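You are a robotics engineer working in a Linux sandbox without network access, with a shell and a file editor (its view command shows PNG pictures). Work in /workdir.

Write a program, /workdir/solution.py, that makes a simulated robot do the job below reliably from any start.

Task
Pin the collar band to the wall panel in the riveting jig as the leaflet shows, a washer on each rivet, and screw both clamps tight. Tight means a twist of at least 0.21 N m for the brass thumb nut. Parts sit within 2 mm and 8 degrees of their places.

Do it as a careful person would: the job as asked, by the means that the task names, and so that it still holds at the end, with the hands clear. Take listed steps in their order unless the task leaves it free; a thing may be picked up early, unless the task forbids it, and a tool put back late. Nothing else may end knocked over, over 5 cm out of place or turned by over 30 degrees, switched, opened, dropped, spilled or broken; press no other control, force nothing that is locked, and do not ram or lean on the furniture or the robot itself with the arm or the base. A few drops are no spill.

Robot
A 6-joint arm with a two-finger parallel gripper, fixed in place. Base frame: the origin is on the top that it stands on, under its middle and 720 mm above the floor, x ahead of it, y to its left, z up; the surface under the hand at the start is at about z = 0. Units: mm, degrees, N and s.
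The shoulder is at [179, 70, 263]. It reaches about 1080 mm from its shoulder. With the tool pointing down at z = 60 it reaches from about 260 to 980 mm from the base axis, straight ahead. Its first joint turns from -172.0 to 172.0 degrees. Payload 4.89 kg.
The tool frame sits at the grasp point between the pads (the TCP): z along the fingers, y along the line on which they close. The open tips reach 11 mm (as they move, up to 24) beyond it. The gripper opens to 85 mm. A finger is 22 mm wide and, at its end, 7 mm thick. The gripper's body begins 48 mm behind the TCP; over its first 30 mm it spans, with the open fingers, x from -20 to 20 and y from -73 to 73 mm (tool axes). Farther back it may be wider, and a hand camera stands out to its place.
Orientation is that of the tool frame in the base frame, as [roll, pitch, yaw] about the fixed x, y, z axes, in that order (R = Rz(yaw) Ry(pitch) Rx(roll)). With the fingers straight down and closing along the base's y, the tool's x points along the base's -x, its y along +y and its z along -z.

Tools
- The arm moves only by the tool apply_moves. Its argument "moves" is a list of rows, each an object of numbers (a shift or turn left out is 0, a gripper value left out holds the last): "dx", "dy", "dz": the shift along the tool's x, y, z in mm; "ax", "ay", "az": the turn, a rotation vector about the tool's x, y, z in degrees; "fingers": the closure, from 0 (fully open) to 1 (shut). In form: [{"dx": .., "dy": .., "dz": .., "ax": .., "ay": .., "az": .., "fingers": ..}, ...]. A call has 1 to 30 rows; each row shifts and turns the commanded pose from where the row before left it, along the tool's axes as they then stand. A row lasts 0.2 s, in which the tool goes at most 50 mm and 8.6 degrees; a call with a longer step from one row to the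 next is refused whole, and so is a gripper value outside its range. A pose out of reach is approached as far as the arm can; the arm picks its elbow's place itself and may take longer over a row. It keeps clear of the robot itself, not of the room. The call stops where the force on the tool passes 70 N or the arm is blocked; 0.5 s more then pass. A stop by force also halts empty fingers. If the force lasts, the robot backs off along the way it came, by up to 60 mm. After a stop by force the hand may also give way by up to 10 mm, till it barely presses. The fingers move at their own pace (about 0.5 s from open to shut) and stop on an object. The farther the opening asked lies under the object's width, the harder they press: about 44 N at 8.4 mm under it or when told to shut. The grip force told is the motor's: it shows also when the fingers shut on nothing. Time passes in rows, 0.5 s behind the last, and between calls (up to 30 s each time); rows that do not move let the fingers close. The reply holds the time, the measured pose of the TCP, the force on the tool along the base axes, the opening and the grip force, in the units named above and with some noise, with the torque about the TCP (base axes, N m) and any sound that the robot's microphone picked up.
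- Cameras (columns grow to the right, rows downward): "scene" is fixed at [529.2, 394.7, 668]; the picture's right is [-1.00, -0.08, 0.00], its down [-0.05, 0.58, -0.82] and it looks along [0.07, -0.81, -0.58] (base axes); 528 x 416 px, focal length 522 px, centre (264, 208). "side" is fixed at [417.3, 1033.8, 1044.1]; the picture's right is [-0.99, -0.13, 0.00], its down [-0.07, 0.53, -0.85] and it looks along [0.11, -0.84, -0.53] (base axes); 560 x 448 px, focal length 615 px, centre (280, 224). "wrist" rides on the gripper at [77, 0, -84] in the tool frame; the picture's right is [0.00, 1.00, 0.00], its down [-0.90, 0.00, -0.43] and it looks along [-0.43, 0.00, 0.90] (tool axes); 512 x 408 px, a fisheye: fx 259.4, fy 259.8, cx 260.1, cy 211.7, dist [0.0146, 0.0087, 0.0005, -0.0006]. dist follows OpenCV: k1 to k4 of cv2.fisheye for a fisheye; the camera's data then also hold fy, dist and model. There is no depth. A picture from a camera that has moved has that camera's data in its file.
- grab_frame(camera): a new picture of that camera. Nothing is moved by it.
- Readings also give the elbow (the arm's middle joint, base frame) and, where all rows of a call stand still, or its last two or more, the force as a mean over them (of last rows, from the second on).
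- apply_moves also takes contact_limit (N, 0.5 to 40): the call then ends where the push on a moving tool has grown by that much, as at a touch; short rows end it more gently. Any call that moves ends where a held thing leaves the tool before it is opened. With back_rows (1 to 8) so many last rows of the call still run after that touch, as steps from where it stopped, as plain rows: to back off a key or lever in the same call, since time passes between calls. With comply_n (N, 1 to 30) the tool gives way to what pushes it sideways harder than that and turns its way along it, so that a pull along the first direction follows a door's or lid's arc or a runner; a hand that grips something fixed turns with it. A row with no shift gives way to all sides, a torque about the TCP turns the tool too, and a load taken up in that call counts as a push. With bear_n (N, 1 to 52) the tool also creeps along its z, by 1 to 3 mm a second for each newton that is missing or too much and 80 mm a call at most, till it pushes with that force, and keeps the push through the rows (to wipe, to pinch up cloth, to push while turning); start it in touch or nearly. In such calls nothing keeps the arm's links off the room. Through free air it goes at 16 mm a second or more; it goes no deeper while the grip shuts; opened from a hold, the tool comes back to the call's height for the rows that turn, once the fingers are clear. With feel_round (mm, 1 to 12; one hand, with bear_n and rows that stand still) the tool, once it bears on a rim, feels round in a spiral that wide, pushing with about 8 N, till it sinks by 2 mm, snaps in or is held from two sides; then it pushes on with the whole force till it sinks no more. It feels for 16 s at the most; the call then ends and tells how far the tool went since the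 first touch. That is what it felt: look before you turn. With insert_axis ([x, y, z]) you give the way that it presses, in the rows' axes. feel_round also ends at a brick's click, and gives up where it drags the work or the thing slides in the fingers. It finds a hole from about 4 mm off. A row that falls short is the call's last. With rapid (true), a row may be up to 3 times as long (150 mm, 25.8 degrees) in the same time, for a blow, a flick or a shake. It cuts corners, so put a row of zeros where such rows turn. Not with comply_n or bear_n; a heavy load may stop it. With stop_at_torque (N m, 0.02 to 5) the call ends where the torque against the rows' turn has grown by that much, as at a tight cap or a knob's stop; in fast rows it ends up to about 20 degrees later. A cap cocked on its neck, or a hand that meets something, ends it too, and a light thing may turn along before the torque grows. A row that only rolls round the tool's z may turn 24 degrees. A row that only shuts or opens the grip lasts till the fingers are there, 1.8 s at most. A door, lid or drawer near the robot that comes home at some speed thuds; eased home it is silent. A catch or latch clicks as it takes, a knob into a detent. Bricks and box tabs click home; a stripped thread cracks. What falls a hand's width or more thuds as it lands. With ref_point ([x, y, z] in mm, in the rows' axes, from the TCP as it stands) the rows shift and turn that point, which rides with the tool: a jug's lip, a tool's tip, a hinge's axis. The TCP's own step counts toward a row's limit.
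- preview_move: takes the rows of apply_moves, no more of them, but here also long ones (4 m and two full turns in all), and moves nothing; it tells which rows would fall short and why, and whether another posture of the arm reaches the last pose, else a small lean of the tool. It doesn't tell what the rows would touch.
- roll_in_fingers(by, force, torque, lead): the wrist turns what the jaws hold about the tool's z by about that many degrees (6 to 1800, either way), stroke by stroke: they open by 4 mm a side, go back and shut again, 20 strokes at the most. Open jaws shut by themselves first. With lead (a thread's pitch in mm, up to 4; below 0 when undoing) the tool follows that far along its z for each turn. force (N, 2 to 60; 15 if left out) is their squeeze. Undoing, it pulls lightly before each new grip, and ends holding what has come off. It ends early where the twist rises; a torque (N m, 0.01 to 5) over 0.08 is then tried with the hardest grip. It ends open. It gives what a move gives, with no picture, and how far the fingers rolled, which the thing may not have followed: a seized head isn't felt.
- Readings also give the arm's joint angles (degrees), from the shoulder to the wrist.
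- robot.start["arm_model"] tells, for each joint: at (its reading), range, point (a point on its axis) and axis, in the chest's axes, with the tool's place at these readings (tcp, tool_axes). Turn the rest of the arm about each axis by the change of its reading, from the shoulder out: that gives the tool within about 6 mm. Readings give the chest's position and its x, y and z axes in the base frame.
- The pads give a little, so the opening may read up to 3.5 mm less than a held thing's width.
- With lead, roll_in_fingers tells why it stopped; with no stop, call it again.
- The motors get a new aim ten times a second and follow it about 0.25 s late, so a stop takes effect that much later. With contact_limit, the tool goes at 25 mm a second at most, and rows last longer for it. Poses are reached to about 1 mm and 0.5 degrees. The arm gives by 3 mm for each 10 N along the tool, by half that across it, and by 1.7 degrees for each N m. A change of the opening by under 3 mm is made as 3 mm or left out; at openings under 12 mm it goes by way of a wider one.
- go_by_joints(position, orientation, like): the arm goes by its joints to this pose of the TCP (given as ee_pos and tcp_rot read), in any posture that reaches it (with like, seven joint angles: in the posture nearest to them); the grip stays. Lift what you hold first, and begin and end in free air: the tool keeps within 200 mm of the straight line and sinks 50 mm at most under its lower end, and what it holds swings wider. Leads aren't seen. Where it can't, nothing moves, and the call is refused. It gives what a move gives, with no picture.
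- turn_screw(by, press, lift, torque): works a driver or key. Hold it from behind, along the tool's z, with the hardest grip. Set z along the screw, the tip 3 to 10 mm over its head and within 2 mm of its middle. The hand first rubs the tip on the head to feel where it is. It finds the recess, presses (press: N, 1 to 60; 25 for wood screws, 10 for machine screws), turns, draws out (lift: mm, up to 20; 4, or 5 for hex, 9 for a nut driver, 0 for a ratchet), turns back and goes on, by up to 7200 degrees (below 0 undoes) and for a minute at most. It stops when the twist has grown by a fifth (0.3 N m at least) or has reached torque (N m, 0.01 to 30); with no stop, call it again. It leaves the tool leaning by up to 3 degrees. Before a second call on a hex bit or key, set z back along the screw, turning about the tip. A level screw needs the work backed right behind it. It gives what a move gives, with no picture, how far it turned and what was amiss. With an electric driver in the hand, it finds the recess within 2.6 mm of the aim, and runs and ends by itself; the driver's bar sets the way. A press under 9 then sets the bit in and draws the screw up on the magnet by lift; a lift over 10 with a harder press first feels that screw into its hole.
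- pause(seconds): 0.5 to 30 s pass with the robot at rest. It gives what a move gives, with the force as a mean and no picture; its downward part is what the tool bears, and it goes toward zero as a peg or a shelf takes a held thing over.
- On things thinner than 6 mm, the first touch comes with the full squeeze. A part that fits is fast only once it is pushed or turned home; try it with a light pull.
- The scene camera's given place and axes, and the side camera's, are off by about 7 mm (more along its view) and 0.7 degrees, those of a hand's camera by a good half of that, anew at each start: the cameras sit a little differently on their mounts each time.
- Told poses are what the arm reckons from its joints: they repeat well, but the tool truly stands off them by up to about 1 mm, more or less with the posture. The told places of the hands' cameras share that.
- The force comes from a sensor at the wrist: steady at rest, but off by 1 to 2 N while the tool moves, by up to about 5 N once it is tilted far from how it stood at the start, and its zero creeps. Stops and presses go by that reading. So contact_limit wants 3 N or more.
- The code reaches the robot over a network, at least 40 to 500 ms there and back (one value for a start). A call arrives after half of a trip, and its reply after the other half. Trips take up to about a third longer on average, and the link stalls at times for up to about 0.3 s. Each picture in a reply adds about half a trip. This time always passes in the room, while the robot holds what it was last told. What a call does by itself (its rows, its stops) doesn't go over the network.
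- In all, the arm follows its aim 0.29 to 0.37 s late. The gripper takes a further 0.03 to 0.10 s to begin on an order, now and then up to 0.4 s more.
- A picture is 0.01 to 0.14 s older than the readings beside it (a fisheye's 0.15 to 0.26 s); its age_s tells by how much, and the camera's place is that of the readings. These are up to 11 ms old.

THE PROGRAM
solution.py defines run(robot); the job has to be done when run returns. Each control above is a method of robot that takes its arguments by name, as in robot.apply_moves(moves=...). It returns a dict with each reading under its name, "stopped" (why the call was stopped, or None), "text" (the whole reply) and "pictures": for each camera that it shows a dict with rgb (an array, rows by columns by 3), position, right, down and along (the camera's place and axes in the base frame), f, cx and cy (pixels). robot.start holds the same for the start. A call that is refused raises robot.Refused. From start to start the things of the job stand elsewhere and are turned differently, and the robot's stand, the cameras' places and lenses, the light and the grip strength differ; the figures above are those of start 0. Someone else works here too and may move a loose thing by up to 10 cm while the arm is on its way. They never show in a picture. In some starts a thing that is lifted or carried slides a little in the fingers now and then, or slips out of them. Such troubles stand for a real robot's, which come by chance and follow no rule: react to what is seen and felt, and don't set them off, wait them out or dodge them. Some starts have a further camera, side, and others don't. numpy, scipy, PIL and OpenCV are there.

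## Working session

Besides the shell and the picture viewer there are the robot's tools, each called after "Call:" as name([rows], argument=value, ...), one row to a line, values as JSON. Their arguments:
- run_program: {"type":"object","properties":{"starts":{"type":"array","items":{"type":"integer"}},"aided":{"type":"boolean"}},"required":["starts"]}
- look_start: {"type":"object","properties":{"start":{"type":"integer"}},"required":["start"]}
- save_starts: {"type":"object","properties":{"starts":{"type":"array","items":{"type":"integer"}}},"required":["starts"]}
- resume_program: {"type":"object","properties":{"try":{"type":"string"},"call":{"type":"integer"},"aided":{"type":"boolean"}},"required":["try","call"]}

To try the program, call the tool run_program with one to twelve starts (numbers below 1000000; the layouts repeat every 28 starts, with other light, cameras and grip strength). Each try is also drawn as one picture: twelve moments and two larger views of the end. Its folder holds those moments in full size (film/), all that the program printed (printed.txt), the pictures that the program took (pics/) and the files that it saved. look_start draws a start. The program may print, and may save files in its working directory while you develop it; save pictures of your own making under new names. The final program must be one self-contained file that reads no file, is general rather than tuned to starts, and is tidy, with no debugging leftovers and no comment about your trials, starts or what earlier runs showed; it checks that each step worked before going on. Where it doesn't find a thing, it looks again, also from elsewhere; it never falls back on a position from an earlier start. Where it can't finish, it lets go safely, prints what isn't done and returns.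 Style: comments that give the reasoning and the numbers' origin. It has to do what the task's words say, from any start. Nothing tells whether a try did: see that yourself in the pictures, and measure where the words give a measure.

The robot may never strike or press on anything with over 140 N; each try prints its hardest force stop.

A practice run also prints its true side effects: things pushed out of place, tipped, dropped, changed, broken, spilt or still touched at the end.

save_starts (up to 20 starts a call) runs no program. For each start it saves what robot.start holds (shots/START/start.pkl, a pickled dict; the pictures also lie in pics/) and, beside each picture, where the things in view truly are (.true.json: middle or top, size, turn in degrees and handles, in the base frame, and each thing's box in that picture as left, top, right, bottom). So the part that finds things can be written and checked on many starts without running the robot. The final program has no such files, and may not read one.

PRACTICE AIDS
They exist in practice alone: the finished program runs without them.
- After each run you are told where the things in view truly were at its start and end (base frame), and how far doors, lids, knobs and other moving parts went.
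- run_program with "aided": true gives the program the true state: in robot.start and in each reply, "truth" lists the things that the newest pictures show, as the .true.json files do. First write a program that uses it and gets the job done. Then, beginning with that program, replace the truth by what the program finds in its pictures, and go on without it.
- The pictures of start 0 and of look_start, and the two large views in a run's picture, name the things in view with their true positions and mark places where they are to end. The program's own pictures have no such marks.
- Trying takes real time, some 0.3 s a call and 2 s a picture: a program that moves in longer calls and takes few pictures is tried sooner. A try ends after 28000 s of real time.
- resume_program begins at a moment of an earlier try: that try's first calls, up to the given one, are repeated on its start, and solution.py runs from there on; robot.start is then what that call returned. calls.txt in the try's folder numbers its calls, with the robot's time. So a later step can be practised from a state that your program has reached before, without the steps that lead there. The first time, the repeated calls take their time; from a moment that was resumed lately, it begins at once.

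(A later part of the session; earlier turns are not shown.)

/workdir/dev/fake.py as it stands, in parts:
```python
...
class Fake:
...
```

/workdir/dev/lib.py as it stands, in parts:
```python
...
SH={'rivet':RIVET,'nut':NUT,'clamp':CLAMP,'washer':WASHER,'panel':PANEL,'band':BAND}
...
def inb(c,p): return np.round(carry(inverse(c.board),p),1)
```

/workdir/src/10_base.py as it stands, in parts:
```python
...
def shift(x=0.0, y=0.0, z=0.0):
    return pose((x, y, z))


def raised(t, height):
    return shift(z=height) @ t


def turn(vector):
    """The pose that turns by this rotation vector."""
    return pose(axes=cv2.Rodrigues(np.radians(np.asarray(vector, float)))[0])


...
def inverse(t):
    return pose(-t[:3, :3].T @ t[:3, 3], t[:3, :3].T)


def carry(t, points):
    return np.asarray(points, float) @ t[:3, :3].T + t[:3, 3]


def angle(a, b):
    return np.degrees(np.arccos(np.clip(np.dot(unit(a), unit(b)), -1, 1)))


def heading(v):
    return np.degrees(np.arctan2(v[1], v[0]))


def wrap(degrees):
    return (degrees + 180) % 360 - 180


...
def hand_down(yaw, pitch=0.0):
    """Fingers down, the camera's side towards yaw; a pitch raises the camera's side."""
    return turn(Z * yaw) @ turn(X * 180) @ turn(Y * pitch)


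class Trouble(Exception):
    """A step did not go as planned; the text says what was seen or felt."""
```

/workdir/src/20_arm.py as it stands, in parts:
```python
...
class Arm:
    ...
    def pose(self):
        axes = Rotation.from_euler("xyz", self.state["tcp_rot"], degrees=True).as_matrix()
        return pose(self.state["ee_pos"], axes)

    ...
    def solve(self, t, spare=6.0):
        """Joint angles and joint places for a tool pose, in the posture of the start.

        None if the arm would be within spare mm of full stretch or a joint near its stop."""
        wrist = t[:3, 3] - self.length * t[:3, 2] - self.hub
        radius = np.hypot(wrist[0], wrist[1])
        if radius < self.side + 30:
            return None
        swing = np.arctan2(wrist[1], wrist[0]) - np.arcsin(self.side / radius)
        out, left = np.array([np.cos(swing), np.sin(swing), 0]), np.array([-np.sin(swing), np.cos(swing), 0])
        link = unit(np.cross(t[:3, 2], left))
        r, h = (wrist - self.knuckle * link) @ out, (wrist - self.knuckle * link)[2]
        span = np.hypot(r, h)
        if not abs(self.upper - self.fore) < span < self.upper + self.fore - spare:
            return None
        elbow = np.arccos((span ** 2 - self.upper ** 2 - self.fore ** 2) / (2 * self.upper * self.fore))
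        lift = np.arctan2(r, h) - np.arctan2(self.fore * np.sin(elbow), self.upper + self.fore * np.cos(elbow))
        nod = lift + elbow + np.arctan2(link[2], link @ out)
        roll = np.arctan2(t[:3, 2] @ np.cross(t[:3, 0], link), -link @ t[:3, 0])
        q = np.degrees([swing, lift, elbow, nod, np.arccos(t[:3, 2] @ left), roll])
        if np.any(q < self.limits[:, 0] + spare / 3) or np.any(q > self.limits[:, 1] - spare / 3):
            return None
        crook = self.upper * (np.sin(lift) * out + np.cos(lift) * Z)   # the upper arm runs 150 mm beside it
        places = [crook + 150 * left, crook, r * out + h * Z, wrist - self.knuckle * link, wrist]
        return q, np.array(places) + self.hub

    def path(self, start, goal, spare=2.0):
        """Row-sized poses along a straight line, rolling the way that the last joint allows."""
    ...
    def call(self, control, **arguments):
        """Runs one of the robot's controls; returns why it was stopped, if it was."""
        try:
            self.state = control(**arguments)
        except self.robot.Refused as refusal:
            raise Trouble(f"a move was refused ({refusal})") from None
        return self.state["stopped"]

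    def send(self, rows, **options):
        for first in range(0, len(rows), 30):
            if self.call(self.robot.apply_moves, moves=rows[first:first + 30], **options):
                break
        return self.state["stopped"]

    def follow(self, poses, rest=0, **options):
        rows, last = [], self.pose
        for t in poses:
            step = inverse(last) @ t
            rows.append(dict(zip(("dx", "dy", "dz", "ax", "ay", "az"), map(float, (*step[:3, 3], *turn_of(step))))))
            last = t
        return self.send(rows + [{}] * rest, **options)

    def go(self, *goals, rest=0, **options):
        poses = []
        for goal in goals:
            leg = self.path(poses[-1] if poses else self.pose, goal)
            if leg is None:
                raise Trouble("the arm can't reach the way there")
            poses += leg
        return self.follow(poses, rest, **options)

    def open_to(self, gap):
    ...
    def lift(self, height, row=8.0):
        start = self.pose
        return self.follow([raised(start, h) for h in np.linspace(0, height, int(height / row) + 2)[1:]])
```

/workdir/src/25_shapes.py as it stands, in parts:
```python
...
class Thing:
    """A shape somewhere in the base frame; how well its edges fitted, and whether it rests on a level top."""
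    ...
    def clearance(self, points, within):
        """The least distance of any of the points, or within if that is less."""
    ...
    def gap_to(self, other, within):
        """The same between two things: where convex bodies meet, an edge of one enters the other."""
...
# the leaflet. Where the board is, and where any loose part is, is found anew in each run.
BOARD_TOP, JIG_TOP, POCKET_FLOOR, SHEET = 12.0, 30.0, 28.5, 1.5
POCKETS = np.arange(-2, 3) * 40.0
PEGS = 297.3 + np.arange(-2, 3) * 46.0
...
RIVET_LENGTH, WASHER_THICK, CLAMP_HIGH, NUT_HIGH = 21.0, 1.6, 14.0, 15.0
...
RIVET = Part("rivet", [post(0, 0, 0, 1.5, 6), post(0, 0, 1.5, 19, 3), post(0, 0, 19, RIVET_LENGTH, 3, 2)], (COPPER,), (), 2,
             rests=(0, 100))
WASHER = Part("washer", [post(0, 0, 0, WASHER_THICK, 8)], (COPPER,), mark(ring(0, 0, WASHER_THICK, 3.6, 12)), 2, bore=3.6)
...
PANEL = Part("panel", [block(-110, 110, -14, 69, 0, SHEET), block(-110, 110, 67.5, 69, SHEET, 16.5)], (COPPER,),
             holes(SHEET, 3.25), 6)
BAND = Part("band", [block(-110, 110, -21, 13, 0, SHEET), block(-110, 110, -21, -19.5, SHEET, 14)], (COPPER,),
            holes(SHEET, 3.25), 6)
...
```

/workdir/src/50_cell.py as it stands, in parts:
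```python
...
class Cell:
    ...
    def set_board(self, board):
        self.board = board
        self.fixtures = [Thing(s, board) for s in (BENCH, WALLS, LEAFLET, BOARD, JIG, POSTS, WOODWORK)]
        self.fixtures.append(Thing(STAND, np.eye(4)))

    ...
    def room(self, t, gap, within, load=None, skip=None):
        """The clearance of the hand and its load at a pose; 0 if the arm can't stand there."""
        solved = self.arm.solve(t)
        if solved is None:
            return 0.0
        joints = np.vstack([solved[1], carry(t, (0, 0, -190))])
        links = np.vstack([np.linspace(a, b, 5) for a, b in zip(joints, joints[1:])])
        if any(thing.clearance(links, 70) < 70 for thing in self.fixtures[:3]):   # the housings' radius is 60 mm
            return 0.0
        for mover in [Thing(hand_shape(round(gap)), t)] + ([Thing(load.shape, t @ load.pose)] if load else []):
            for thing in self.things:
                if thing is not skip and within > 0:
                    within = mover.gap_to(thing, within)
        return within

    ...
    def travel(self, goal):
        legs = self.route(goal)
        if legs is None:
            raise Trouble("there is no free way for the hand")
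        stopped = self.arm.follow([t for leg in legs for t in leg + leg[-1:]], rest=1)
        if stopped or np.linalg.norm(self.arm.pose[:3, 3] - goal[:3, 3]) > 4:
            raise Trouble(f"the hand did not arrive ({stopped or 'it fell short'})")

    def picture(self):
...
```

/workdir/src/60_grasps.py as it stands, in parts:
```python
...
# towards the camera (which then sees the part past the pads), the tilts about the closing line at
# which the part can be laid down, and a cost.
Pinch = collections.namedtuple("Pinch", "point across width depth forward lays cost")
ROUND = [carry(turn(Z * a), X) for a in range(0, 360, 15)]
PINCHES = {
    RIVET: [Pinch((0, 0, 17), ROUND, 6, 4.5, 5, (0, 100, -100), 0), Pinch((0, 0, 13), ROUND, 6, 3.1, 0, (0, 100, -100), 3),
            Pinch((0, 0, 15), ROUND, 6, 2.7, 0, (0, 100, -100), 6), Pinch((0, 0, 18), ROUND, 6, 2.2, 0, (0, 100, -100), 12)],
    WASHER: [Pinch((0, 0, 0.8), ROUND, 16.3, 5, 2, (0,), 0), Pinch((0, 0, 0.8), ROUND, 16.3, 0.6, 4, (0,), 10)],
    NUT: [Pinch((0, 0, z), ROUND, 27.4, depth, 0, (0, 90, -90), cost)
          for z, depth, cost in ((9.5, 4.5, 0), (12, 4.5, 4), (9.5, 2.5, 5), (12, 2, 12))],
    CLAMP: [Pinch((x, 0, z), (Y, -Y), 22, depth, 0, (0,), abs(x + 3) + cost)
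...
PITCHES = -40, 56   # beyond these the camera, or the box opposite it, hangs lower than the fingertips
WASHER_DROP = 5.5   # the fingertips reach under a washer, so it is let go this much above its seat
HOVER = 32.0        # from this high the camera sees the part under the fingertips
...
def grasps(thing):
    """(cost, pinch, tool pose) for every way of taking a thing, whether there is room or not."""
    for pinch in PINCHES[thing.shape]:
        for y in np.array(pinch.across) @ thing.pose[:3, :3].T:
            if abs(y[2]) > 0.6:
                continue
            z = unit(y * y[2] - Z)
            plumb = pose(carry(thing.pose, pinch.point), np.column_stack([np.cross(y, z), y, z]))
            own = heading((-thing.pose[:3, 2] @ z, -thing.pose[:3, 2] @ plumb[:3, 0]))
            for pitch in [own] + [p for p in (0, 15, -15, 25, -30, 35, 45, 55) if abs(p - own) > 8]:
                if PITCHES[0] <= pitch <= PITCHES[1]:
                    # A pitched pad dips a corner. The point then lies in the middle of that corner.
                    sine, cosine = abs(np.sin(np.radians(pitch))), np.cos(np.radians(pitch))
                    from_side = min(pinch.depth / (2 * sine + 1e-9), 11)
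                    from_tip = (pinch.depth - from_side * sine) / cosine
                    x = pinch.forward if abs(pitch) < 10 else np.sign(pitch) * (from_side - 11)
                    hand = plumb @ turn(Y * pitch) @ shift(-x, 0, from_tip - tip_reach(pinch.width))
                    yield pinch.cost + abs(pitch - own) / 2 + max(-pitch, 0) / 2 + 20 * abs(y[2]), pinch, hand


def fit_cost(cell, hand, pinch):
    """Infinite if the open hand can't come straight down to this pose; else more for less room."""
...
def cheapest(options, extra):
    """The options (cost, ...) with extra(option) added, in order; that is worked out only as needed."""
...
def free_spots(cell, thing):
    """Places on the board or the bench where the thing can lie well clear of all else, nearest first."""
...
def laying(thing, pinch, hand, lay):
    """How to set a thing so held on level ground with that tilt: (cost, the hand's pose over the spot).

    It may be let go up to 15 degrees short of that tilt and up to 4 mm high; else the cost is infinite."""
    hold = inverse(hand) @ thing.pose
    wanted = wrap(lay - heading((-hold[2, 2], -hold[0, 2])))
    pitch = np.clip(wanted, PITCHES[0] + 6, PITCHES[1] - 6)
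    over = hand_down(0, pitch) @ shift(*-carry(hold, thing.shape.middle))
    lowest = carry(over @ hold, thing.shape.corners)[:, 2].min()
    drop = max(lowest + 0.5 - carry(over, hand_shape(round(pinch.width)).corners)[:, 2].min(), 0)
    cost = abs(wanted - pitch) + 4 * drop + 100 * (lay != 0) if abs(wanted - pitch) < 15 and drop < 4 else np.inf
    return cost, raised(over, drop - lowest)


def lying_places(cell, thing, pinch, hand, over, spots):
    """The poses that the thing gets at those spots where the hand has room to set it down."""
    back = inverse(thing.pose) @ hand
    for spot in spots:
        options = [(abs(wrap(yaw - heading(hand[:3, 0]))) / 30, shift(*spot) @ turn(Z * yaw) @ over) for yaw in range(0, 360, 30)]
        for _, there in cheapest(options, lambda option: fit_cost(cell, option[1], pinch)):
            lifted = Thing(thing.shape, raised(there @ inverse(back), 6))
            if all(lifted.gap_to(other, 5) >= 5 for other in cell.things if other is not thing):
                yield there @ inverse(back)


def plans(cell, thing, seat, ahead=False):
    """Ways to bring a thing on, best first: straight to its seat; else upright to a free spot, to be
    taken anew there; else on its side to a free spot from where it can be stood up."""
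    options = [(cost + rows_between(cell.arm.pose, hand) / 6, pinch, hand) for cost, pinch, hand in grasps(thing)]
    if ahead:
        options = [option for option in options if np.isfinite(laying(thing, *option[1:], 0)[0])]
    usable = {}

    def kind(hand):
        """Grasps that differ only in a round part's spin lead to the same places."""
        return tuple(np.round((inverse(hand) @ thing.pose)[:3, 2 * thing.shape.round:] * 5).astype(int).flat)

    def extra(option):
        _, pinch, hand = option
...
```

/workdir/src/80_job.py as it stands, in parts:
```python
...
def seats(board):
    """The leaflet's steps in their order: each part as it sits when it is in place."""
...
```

View /workdir/v/a.png

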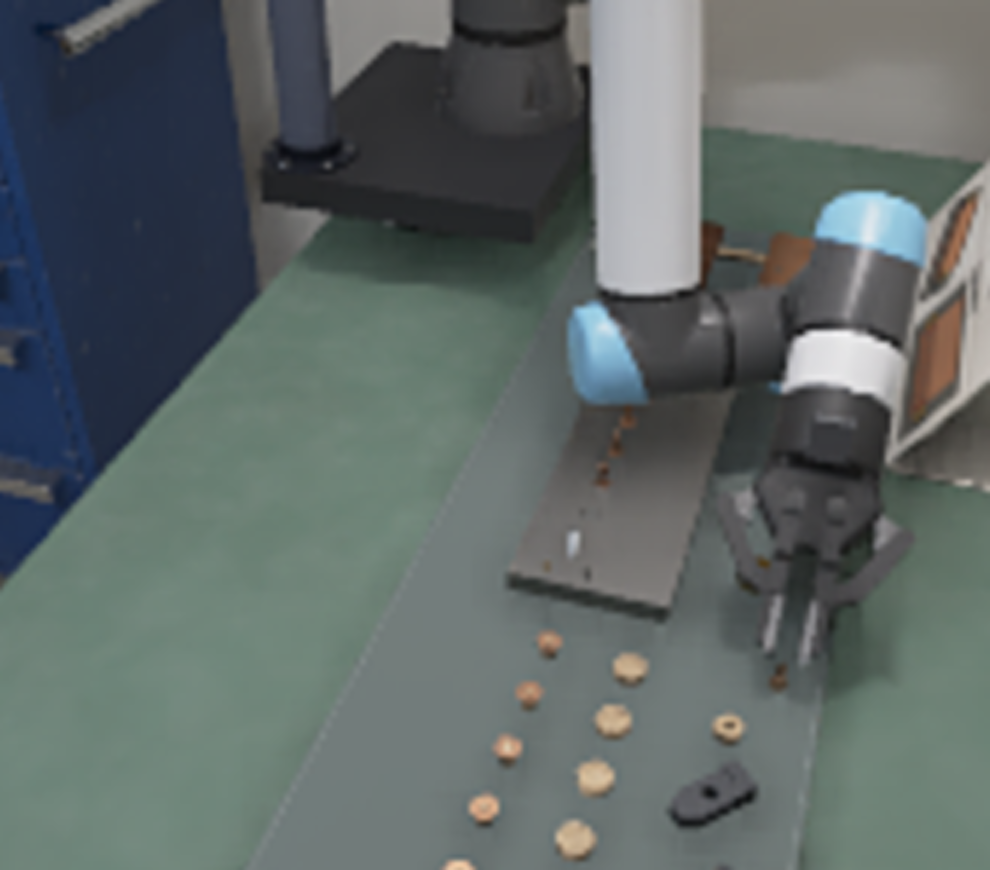

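```bash
cd /workdir && python3 - <<'EOF'
def sub(p,*pairs):
    s=open(p).read()
    for a,b in pairs:
        assert a in s,(p,a)
        s=s.replace(a,b)
    open(p,'w').write(s)
sub('src/20_arm.py',
('''        """Joint angles and joint places for a tool pose, in the posture of the start.
''','''        """The joint angles for a tool pose, in the posture of the start, and the links' centre lines.
'''),
('''        crook = self.upper * (np.sin(lift) * out + np.cos(lift) * Z)   # the upper arm runs 150 mm beside it
        places = [crook + 150 * left, crook, r * out + h * Z, wrist - self.knuckle * link, wrist]
        return q, np.array(places) + self.hub
''','''        # The upper arm runs 150 mm beside the forearm, and each housing juts 60 mm beyond its joint.
        crook, cuff, knuckle = self.upper * (np.sin(lift) * out + np.cos(lift) * Z), r * out + h * Z, wrist - self.knuckle * link
        lines = [(crook + 150 * left, crook - 60 * left), (crook, cuff), (cuff - 60 * left, knuckle),
                 (knuckle - 60 * link, wrist), (wrist - 60 * t[:3, 2], wrist + 50 * t[:3, 2])]
        return q, np.array(lines) + self.hub
'''),
('''    def send(self, rows, **options):
        for first in range(0, len(rows), 30):
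            if self.call(self.robot.apply_moves, moves=rows[first:first + 30], **options):
                break
        return self.state["stopped"]
''','''    def send(self, rows, **options):
        """Runs rows. Only a move that feels its way (by the options) may stop early; then it returns why."""
        for first in range(0, len(rows), 30):
            stopped = self.call(self.robot.apply_moves, moves=rows[first:first + 30], **options)
            if stopped and (not options or "blocked" in stopped):
                raise Trouble(f"a move was {stopped.partition(';')[0]}")
            if stopped:
                return stopped
        return None
'''),
('''    def go(self, *goals, rest=0, **options):
        poses = []
        for goal in goals:
            leg = self.path(poses[-1] if poses else self.pose, goal)
            if leg is None:
                raise Trouble("the arm can't reach the way there")
            poses += leg
        return self.follow(poses, rest, **options)
''','''    def go(self, goal):
        poses = self.path(self.pose, goal)
        if poses is None:
            raise Trouble("the arm can't reach the way there")
        self.follow(poses)
'''),
("        return self.follow([raised(start, h)","        self.follow([raised(start, h)"))
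sub('src/50_cell.py',
('''        joints = np.vstack([solved[1], carry(t, (0, 0, -190))])
        links = np.vstack([np.linspace(a, b, 5) for a, b in zip(joints, joints[1:])])
        if any(thing.clearance(links, 70) < 70 for thing in self.fixtures[:3]):   # the housings' radius is 60 mm
            return 0.0
''','''        # The links are up to 55 mm in radius, and nothing on the bench but the leaflet is over 65 mm high.
        links = np.linspace(solved[1][:, 0], solved[1][:, 1], 6).reshape(-1, 3)
        if links[:, 2].min() < 120 or any(thing.clearance(links, 60) < 60 for thing in self.fixtures[1:3]):
            return 0.0
'''),
('''        stopped = self.arm.follow([t for leg in legs for t in leg + leg[-1:]], rest=1)
        if stopped or np.linalg.norm(self.arm.pose[:3, 3] - goal[:3, 3]) > 4:
            raise Trouble(f"the hand did not arrive ({stopped or 'it fell short'})")
''','''        self.arm.follow([t for leg in legs for t in leg + leg[-1:]], rest=1)
        if np.linalg.norm(self.arm.pose[:3, 3] - goal[:3, 3]) > 4:
            raise Trouble("the hand fell short of its goal")
'''))
sub('src/25_shapes.py',("BOARD_TOP, JIG_TOP, POCKET_FLOOR, SHEET = 12.0, 30.0, 28.5, 1.5","BOARD_TOP, JIG_TOP, POCKET_FLOOR, SHEET = 12.0, 30.0, 27.6, 1.4"))
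sub('src/60_grasps.py',
('''Pinch((0, 0, 18), ROUND, 6, 2.2, 0, (0, 100, -100), 12)],''','''Pinch((0, 0, 18), ROUND, 6, 2.2, 0, (0, 100, -100), 12)]
    + [Pinch((0, 0, 10.5), (Z, -Z), RIVET_LENGTH, 3.8, forward, (None,), 40) for forward in (0, 6, -6)],'''),
('''# which the part can be laid down, and a cost.''','''# which the part can be laid down (None: only as it lay), and a cost.'''),
('''    wanted = wrap(lay - heading((-hold[2, 2], -hold[0, 2])))
''','''    wanted = np.degrees(np.arcsin(hand[2, 0])) if lay is None else wrap(lay - heading((-hold[2, 2], -hold[0, 2])))
'''),
('''        for _, there in cheapest(options, lambda option: fit_cost(cell, option[1], pinch)):
''','''        for _, there in cheapest(options, lambda option: fit_cost(cell, option[1], pinch)):
'''),
('''        options = [option for option in options if np.isfinite(laying(thing, *option[1:], 0)[0])]''',
'''        options = [option for option in options if 0 in option[1].lays and np.isfinite(laying(thing, *option[1:], 0)[0])]'''))
EOF
cat > dev/randplan.py <<'EOF'
exec(open('dev/lib.py').read());exec(open('dev/fake.py').read())
import time
from multiprocessing import Pool
STANDS=[(754,-743,135),(683,-813,135),(1058,-293,180),(1058,-193,180),(1058,-143,180),(1058,-93,180),(393,-142,-90)]
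def chain(cell,th,seat):
    txt=''
    for k in range(4):
        t=time.time();p=next(plans(cell,th,seat),None);dt=time.time()-t
        if p is None: return txt+f' NONE {dt:.0f}s',False
        pit=lambda h:round(np.degrees(np.arcsin(h[2,0])))
        txt+=f" [c{p.pinch.cost:.0f} p{pit(p.hand)}>{pit(p.goal@inverse(th.pose)@p.hand)} {dt:.0f}s]"
        cell.loose.remove(th)
        if p.final: return txt,True
        g=p.goal
        if angle(g[:3,2],Z)<20: g=shift(*g[:2,3],carry(g,th.shape.corners)[:,2].min())@turn(Z*heading(g[:3,0]))
        th=Thing(th.shape,g);cell.loose.append(th)
    return txt+' LOOP',False
def one(a):
    seed,fixed=a
    r=np.random.default_rng(seed);st=STANDS[seed%7 if not fixed else fixed[0]]
    cell=Cell(Fake(0));cell.set_board(shift(*st[:2])@turn(Z*st[2])@shift(297,-107.7))
    cell.loose=[Thing(PANEL,cell.board@shift(-298,80,20)),Thing(BAND,cell.board@shift(-298,5,20))]+[Thing(WASHER,cell.board@shift(x,4.5,24)) for x in PEGS]
    shape,rest=KIND
    while 1:
        x,y,yaw=fixed[1:] if fixed else (r.uniform(-100,440),r.uniform(-140,225),r.uniform(0,360))
        on=abs(x)<420 and -116<y<184
        t=shift(x,y,0)@turn(Z*yaw)@turn(Y*rest)@shift(*-shape.middle);t=raised(t,12*on-carry(t,shape.corners)[:,2].min())
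        th=Thing(shape,cell.board@t)
        up=Thing(shape,raised(th.pose,1.5))
        if fixed or all(up.gap_to(o,1)>=.9 for o in cell.things) and (not on or -110<y<178 and x<414): break
    cell.loose.append(th)
    txt,ok=chain(cell,th,[s for s in seats(cell.board) if s.shape is shape][0].pose)
    return ok,f"{seed} st{st} ({x:.0f},{y:.0f},{yaw:.0f}){txt}"
KIND=SH[sys.argv[1]],float(sys.argv[2])
jobs=[(n,None) for n in range(int(sys.argv[3]))]+([(0,(2,-54,209,89)),(0,(0,19,212.5,87)),(0,(6,287,202.7,30))] if KIND[0] is RIVET else [])
with Pool(2) as p: R=p.map(one,jobs,1)
print(sum(r[0] for r in R),'of',len(R));print('\n'.join([r[1] for r in R if not r[0]][:14]+['..']+[r[1] for r in R[-6:]]))
EOF
time python3 dev/randplan.py rivet 100 60
```

```text
52 of 63
6 st(393, -142, -90) (191,-15,133) NONE 0s
16 st(1058, -293, 180) (88,87,8) NONE 0s
20 st(393, -142, -90) (182,9,26) NONE 0s
21 st(754, -743, 135) (322,81,256) NONE 0s
24 st(1058, -193, 180) (173,66,205) NONE 0s
39 st(1058, -143, 180) (171,57,49) NONE 0s
43 st(683, -813, 135) (252,-124,7) NONE 0s
44 st(1058, -293, 180) (233,209,148) NONE 12s
56 st(754, -743, 135) (292,-134,353) NONE 0s
0 st(1058, -293, 180) (-54,209,89) NONE 0s
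0 st(393, -142, -90) (287,203,30) NONE 4s
..
57 st(683, -813, 135) (269,31,303) [c3 p15>15 1s] [c3 p55>-34 1s] [c0 p0>0 0s]
58 st(1058, -293, 180) (13,169,51) [c6 p35>35 1s] [c3 p55>-34 1s] [c0 p0>0 0s]
59 st(1058, -193, 180) (217,162,42) [c3 p55>-34 1s] [c0 p0>0 0s]
0 st(1058, -293, 180) (-54,209,89) NONE 0s
0 st(754, -743, 135) (19,212,87) [c12 p15>15 5s] [c3 p55>-34 1s] [c0 p0>0 0s]
0 st(393, -142, -90) (287,203,30) NONE 4s
real	0m48.873s
user	1m33.605s
sys	0m0.161s
```

```bash
cd /workdir && cat > tmp.py <<'EOF'
exec(open('dev/lib.py').read());exec(open('dev/fake.py').read())
for st,(x,y,yaw) in (((393,-142,-90),(287,203,30)),((1058,-293,180),(233,209,148))):
    cell=Cell(Fake(0));cell.set_board(shift(*st[:2])@turn(Z*st[2])@shift(297,-107.7))
    cell.loose=[Thing(PANEL,cell.board@shift(-298,80,20)),Thing(BAND,cell.board@shift(-298,5,20))]+[Thing(WASHER,cell.board@shift(x,4.5,24)) for x in PEGS]
    t=shift(x,y,0)@turn(Z*yaw)@turn(Y*100)@shift(*-RIVET.middle);t=raised(t,-carry(t,RIVET.corners)[:,2].min());th=Thing(RIVET,cell.board@t);cell.loose.append(th)
    for spot in itertools.islice(free_spots(cell,th),8):
        s=''
        for pitch in (55,35,-34):
            s+=' '+''.join('#' if np.isfinite(fit_cost(cell,shift(*spot)@shift(z=8)@hand_down(a,pitch)@shift(9*np.sign(pitch),0,-24),PINCHES[RIVET][1])) else '.' for a in range(0,360,30))
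        print(inb(cell,spot),round(heading(spot-cell.arm.hub)),round(np.linalg.norm((spot-cell.arm.hub)[:2])),s)
    print([(round(c),p.cost,round(np.degrees(np.arcsin(h[2,0]))),[round(laying(th,p,h,l)[0],1) for l in p.lays]) for c,p,h in grasps(th) if np.isfinite(fit_cost(cell,h,p))][:12])
EOF
python3 tmp.py
```

```text
[180. 250.   0.] -52 780  ###......... ###......#.# ...#######..
[180. 155.  12.] -58 726  .##......... ############ ##########.#
[180. 130.  12.] -60 714  .##......... ############ #####.####.#
[140. 250.   0.] -51 749  ###......... #####....#.# ...#######..
[140. 155.  12.] -57 693  .##......... ##########.# ##########.#
[140. 130.  12.] -58 679  .###........ ############ ######.###.#
[100. 250.   0.] -49 719  ###......... #####......# ....######..
[100. 155.  12.] -55 660  ..##........ ##########.# ##########.#
[(71, 6, -15, [inf, np.float64(100.0), inf]), (86, 6, -30, [inf, np.float64(100.0), inf]), (77, 12, -15, [inf, np.float64(100.0), inf]), (92, 12, -30, [inf, np.float64(100.0), inf])]
[220. 250.   0.] -42 649  .......##... ##....####.# ########....
[260. 250.   0.] -45 620  #......##... ##....####.# ########....
[180. 250.   0.] -40 679  .......##... ##....###### ########....
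[180. 155.  12.] -33 622  .#....#..... ###..####### #########..#
[300. 250.   0.] -47 592  #.....###... ##....####.# ########....
[300. 155.  12.] -40 526  ##....###... ##########.# ##########.#
[180. 130.  12.] -31 609  .#....#..... ############ ##.#########
[140. 250.   0.] -38 710  .......##... ##....###### ########....
[(68, 3, -15, [inf, np.float64(100.0), inf]), (83, 3, -30, [inf, np.float64(100.0), inf]), (61, 3, 15, [inf, inf, np.float64(100.0)]), (66, 3, 25, [inf, inf, np.float64(100.0)]), (53, 3, -30, [inf, inf, np.float64(100.0)]), (70, 3, 35, [inf, inf, np.float64(100.0)]), (56, 6, 0, [inf, np.float64(100.0), inf]), (71, 6, -15, [inf, np.float64(100.0), inf]), (44, 6, 25, [inf, np.float64(100.0), inf]), (86, 6, -30, [inf, np.float64(100.0), inf]), (56, 6, 0, [inf, inf, np.float64(100.0)]), (64, 6, 15, [inf, inf, np.float64(100.0)])]
```

```bash
cd /workdir && cat > dev/sub.py <<'EOF'
def sub(p,*pairs):
    s=open('/workdir/'+p).read()
    for a,b in pairs:
        assert a in s,(p,a)
        s=s.replace(a,b)
    open('/workdir/'+p,'w').write(s)
EOF
python3 - <<'EOF'
exec(open('dev/sub.py').read())
sub('src/60_grasps.py',
('''    RIVET: [Pinch((0, 0, 17), ROUND, 6, 4.5, 5, (0, 100, -100), 0), Pinch((0, 0, 13), ROUND, 6, 3.1, 0, (0, 100, -100), 3),
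            Pinch((0, 0, 15), ROUND, 6, 2.7, 0, (0, 100, -100), 6), Pinch((0, 0, 18), ROUND, 6, 2.2, 0, (0, 100, -100), 12)]
    + [Pinch((0, 0, 10.5), (Z, -Z), RIVET_LENGTH, 3.8, forward, (None,), 40) for forward in (0, 6, -6)],
    WASHER: [Pinch((0, 0, 0.8), ROUND, 16.3, 5, 2, (0,), 0), Pinch((0, 0, 0.8), ROUND, 16.3, 0.6, 4, (0,), 10)],
''','''    RIVET: [Pinch((0, 0, z), ROUND, 6, depth, forward, (0, 100, -100), cost) for z, depth, forward, cost in
            ((15, 6.5, 4, 0), (17, 4.5, 5, 2), (13, 3.1, 0, 3), (15, 2.7, 0, 6), (18, 2.2, 0, 12), (17, 2.3, 7, 16), (17, 2.3, -7, 16))]
    + [Pinch((0, 0, 10.3), (LENGTHWISE, -LENGTHWISE), 22, 3.8, forward, (None,), 40) for forward in (0, 7, -7)],
    WASHER: [Pinch((0, 0, 0.8), ROUND, 16.3, 7.5, 2, (0,), 0)],
'''),
('''PINCHES = {''','''LENGTHWISE = carry(turn(-Y * 100), X)   # the level direction from head to tip of a lying rivet
PINCHES = {'''),
("WASHER_DROP = 5.5 ","WASHER_DROP = 8.5 "),
('''    It may be let go up to 15 degrees short of that tilt and up to 4 mm high; else the cost is infinite."""''',
'''    It may be let go up to 4 mm high and 26 degrees short of that tilt (a rivet rights itself from 38);
    else the cost is infinite."""'''),
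("if abs(wanted - pitch) < 15 and","if abs(wanted - pitch) < 26 and"),
("(0, 15, -15, 25, -30, 35, 45, 55)","(0, 15, -15, 25, -30, 35, 42, 48, 55)"))
EOF
time python3 dev/randplan.py rivet 100 60
```

```text
58 of 63
20 st(393, -142, -90) (182,9,26) NONE 1s
24 st(1058, -193, 180) (173,66,205) NONE 1s
39 st(1058, -143, 180) (171,57,49) NONE 1s
43 st(683, -813, 135) (252,-124,7) NONE 1s
0 st(1058, -293, 180) (-54,209,89) NONE 1s
..
57 st(683, -813, 135) (269,31,303) [c3 p15>15 2s] [c12 p-30>50 1s] [c0 p0>0 0s]
58 st(1058, -293, 180) (13,169,51) [c12 p-30>50 1s] [c0 p0>0 0s]
59 st(1058, -193, 180) (217,162,42) [c3 p55>-34 1s] [c0 p0>0 0s]
0 st(1058, -293, 180) (-54,209,89) NONE 1s
0 st(754, -743, 135) (19,212,87) [c3 p15>15 3s] [c3 p42>-34 1s] [c0 p24>0 7s] [c0 p0>0 0s]
0 st(393, -142, -90) (287,203,30) [c16 p0>0 1s] [c12 p-30>50 1s] [c0 p0>-20 4s] [c0 p0>0 0s]
real	2m28.934s
user	4m50.035s
sys	0m0.168s
```

```bash
cd /workdir && ls && wc -l src/*.py dev/*.py && cat src/10_base.py src/20_arm.py
```

```text
build.sh
dev
pics
runs
shots
solution.py
src
start0
tmp.py
tmp2.py
v
    84 src/10_base.py
   156 src/20_arm.py
   237 src/25_shapes.py
    73 src/30_view.py
    72 src/35_fit.py
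    43 src/40_board.py
   244 src/45_parts.py
   160 src/50_cell.py
   168 src/60_grasps.py
   196 src/70_handling.py
   125 src/80_job.py
    46 dev/collect.py
    35 dev/collect2.py
    22 dev/fake.py
    75 dev/lib.py
    55 dev/meas.py
    51 dev/nuts.py
    26 dev/plantest.py
    37 dev/randplan.py
     5 dev/seats.py
     6 dev/sub.py
    35 dev/touch.py
    38 dev/trace.py
    32 dev/washer.py
  2021 total
import collections
import functools
import itertools

import cv2
import numpy as np
from scipy import ndimage
from scipy.optimize import least_squares
from scipy.spatial import cKDTree
from scipy.spatial.transform import Rotation


# ---------------------------------------------------------------------------
# Geometry. Millimetres and degrees; a pose is a 4 x 4 matrix.
# ---------------------------------------------------------------------------

X, Y, Z = np.eye(3)


def unit(v):
    return v / np.maximum(np.linalg.norm(v, axis=-1, keepdims=True), 1e-9)


def pose(position=(0, 0, 0), axes=np.eye(3)):
    result = np.eye(4)
    result[:3, :3], result[:3, 3] = axes, position
    return result


def shift(x=0.0, y=0.0, z=0.0):
    return pose((x, y, z))


def raised(t, height):
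    return shift(z=height) @ t


def turn(vector):
    """The pose that turns by this rotation vector."""
    return pose(axes=cv2.Rodrigues(np.radians(np.asarray(vector, float)))[0])


def turn_of(t):
    return Rotation.from_matrix(t[:3, :3]).as_rotvec(degrees=True)


def nudge(six):
    """The pose given by a shift and a rotation vector."""
    return shift(*six[:3]) @ turn(six[3:])


def inverse(t):
    return pose(-t[:3, :3].T @ t[:3, 3], t[:3, :3].T)


def carry(t, points):
    return np.asarray(points, float) @ t[:3, :3].T + t[:3, 3]


def angle(a, b):
    return np.degrees(np.arccos(np.clip(np.dot(unit(a), unit(b)), -1, 1)))


def heading(v):
    return np.degrees(np.arctan2(v[1], v[0]))


def wrap(degrees):
    return (degrees + 180) % 360 - 180


def bend(a, b):
    """The shortest turn that takes direction a to direction b."""
    axis = np.cross(a, b)
    return turn(unit(axis if np.linalg.norm(axis) > 1e-9 else np.cross(a, X + 2 * Y)) * angle(a, b))


def hand_down(yaw, pitch=0.0):
    """Fingers down, the camera's side towards yaw; a pitch raises the camera's side."""
    return turn(Z * yaw) @ turn(X * 180) @ turn(Y * pitch)


class Trouble(Exception):
    """A step did not go as planned; the text says what was seen or felt."""


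# ---------------------------------------------------------------------------
# The arm
# ---------------------------------------------------------------------------

def tip_reach(gap):
    """How far the fingertips stand beyond the TCP: 11 mm open, up to 24.5 mm near shut.

    The fingers swing on links 57.5 mm long that stand upright at a gap of 11.4 mm."""
    return np.sqrt(57.5 ** 2 - (gap / 2 - 5.7) ** 2) - 33.0


class Arm:
    """Kinematics and motion. Every move starts from the measured pose, so errors don't add up."""

    ROW_MM, ROW_DEG = 45.0, 8.0   # a row may take 50 mm and 8.6 degrees

    def __init__(self, robot):
        self.robot, self.state = robot, robot.start
        model = robot.start["arm_model"]
        points = np.array(model["point"])
        self.hub = points[0] + robot.start["chest position"]
        self.upper = np.linalg.norm(np.cross(points[3] - points[1], model["axis"][1]))
        self.fore = np.linalg.norm(np.cross(points[4] - points[3], model["axis"][1]))
        self.side = (points[5] - points[0]) @ model["axis"][1]
        self.knuckle = abs((points[6] - points[5]) @ model["axis"][5])
        self.length = abs((model["tcp"] - points[5]) @ model["axis"][6])
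        self.limits = np.delete(np.array(model["range"]), 2, axis=0)   # the third entry is no joint

    @property
    def pose(self):
        axes = Rotation.from_euler("xyz", self.state["tcp_rot"], degrees=True).as_matrix()
        return pose(self.state["ee_pos"], axes)

    @property
    def gap(self):
        return self.state["finger_gap"]

    @property
    def force(self):
        return np.array(self.state["contact_force"])

    def solve(self, t, spare=6.0):
        """The joint angles for a tool pose, in the posture of the start, and the links' centre lines.

        None if the arm would be within spare mm of full stretch or a joint near its stop."""
        wrist = t[:3, 3] - self.length * t[:3, 2] - self.hub
        radius = np.hypot(wrist[0], wrist[1])
        if radius < self.side + 30:
            return None
        swing = np.arctan2(wrist[1], wrist[0]) - np.arcsin(self.side / radius)
        out, left = np.array([np.cos(swing), np.sin(swing), 0]), np.array([-np.sin(swing), np.cos(swing), 0])
        link = unit(np.cross(t[:3, 2], left))
        r, h = (wrist - self.knuckle * link) @ out, (wrist - self.knuckle * link)[2]
        span = np.hypot(r, h)
        if not abs(self.upper - self.fore) < span < self.upper + self.fore - spare:
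            return None
        elbow = np.arccos((span ** 2 - self.upper ** 2 - self.fore ** 2) / (2 * self.upper * self.fore))
        lift = np.arctan2(r, h) - np.arctan2(self.fore * np.sin(elbow), self.upper + self.fore * np.cos(elbow))
        nod = lift + elbow + np.arctan2(link[2], link @ out)
        roll = np.arctan2(t[:3, 2] @ np.cross(t[:3, 0], link), -link @ t[:3, 0])
        q = np.degrees([swing, lift, elbow, nod, np.arccos(t[:3, 2] @ left), roll])
        if np.any(q < self.limits[:, 0] + spare / 3) or np.any(q > self.limits[:, 1] - spare / 3):
            return None
        # The upper arm runs 150 mm beside the forearm, and each housing juts 60 mm beyond its joint.
        crook, cuff, knuckle = self.upper * (np.sin(lift) * out + np.cos(lift) * Z), r * out + h * Z, wrist - self.knuckle * link
        lines = [(crook + 150 * left, crook - 60 * left), (crook, cuff), (cuff - 60 * left, knuckle),
                 (knuckle - 60 * link, wrist), (wrist - 60 * t[:3, 2], wrist + 50 * t[:3, 2])]
        return q, np.array(lines) + self.hub

    def path(self, start, goal, spare=2.0):
        """Row-sized poses along a straight line, rolling the way that the last joint allows."""
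        leans = [turn_of(bend(-Z, t[:3, 2])) for t in (start, goal)]
        yaws = [heading((turn(-lean) @ t)[:3, 0]) for lean, t in zip(leans, (start, goal))]
        short = wrap(yaws[1] - yaws[0])
        for spin in (short, short - np.copysign(360, short)):
            turning = abs(spin) + np.linalg.norm(leans[1] - leans[0])
            count = int(max(np.linalg.norm(goal[:3, 3] - start[:3, 3]) / self.ROW_MM, turning / self.ROW_DEG)) + 1
            poses = [shift(*(start[:3, 3] + k * (goal[:3, 3] - start[:3, 3])))
                     @ turn(leans[0] + k * (leans[1] - leans[0])) @ hand_down(yaws[0] + k * spin)
                     for k in np.arange(1, count + 1) / count]
            solved = [self.solve(t, spare) for t in poses]
            if all(solved):
                first = self.solve(start, 0)
                rolls = [s[0][5] for s in ([first] if first else []) + solved]
                if np.abs(np.diff(rolls)).max(initial=0) < 90:
                    return poses
        return None

    def call(self, control, **arguments):
        """Runs one of the robot's controls; returns why it was stopped, if it was."""
        try:
            self.state = control(**arguments)
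        except self.robot.Refused as refusal:
            raise Trouble(f"a move was refused ({refusal})") from None
        return self.state["stopped"]

    def send(self, rows, **options):
        """Runs rows. Only a move that feels its way (by the options) may stop early; then it returns why."""
        for first in range(0, len(rows), 30):
            stopped = self.call(self.robot.apply_moves, moves=rows[first:first + 30], **options)
            if stopped and (not options or "blocked" in stopped):
                raise Trouble(f"a move was {stopped.partition(';')[0]}")
            if stopped:
                return stopped
        return None

    def follow(self, poses, rest=0, **options):
        rows, last = [], self.pose
        for t in poses:
            step = inverse(last) @ t
            rows.append(dict(zip(("dx", "dy", "dz", "ax", "ay", "az"), map(float, (*step[:3, 3], *turn_of(step))))))
            last = t
        return self.send(rows + [{}] * rest, **options)

    def go(self, goal):
        poses = self.path(self.pose, goal)
        if poses is None:
            raise Trouble("the arm can't reach the way there")
        self.follow(poses)

    def open_to(self, gap):
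        self.send([{"fingers": float(np.clip(1 - gap / 85, 0, 1))}])

    def spare_turn(self, goal, points):
        """The goal with the present orientation, if turning would move these points of the tool frame
        by under 0.25 mm: each turn lands about 0.2 degrees off, so small ones only do harm."""
        kept = pose(axes=self.pose[:3, :3])
        kept = shift(*(carry(goal, points) - carry(kept, points)).mean(0)) @ kept
        return kept if np.abs(carry(kept, points) - carry(goal, points)).max() < 0.25 else goal

    def settle(self, goal, points):
        """Comes to within 0.3 mm sideways of a pose, and up to 4 mm over it, as judged at those points.

        Steps under 0.8 mm are lost in the motors' dead band, so each goes with a step down or up."""
        for height in (4.0, 2.7, 1.4, 0.1) * 2:
            self.follow([self.spare_turn(raised(goal, height), points)])
            if np.linalg.norm((carry(self.pose, points) - carry(goal, points))[:, :2], axis=1).max() < 0.3:
                break

    def lower(self, goal, row, limit, points):
        """Goes down in rows of that length till the pose or a touch of limit N; returns if it touched.

        The arm stops 0.35 s late, so each millimetre of a row adds about 5 N to a touch."""
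        goal = self.spare_turn(goal, points)
        height = self.over(goal)
        count = max(int(np.ceil(height / row - 0.2)), 1)
        return bool(self.follow([raised(goal, h) for h in np.linspace(height, 0, count + 1)[1:]], contact_limit=limit))

    def over(self, goal):
        return self.pose[2, 3] - goal[2, 3]

    def lift(self, height, row=8.0):
        start = self.pose
        self.follow([raised(start, h) for h in np.linspace(0, height, int(height / row) + 2)[1:]])
```

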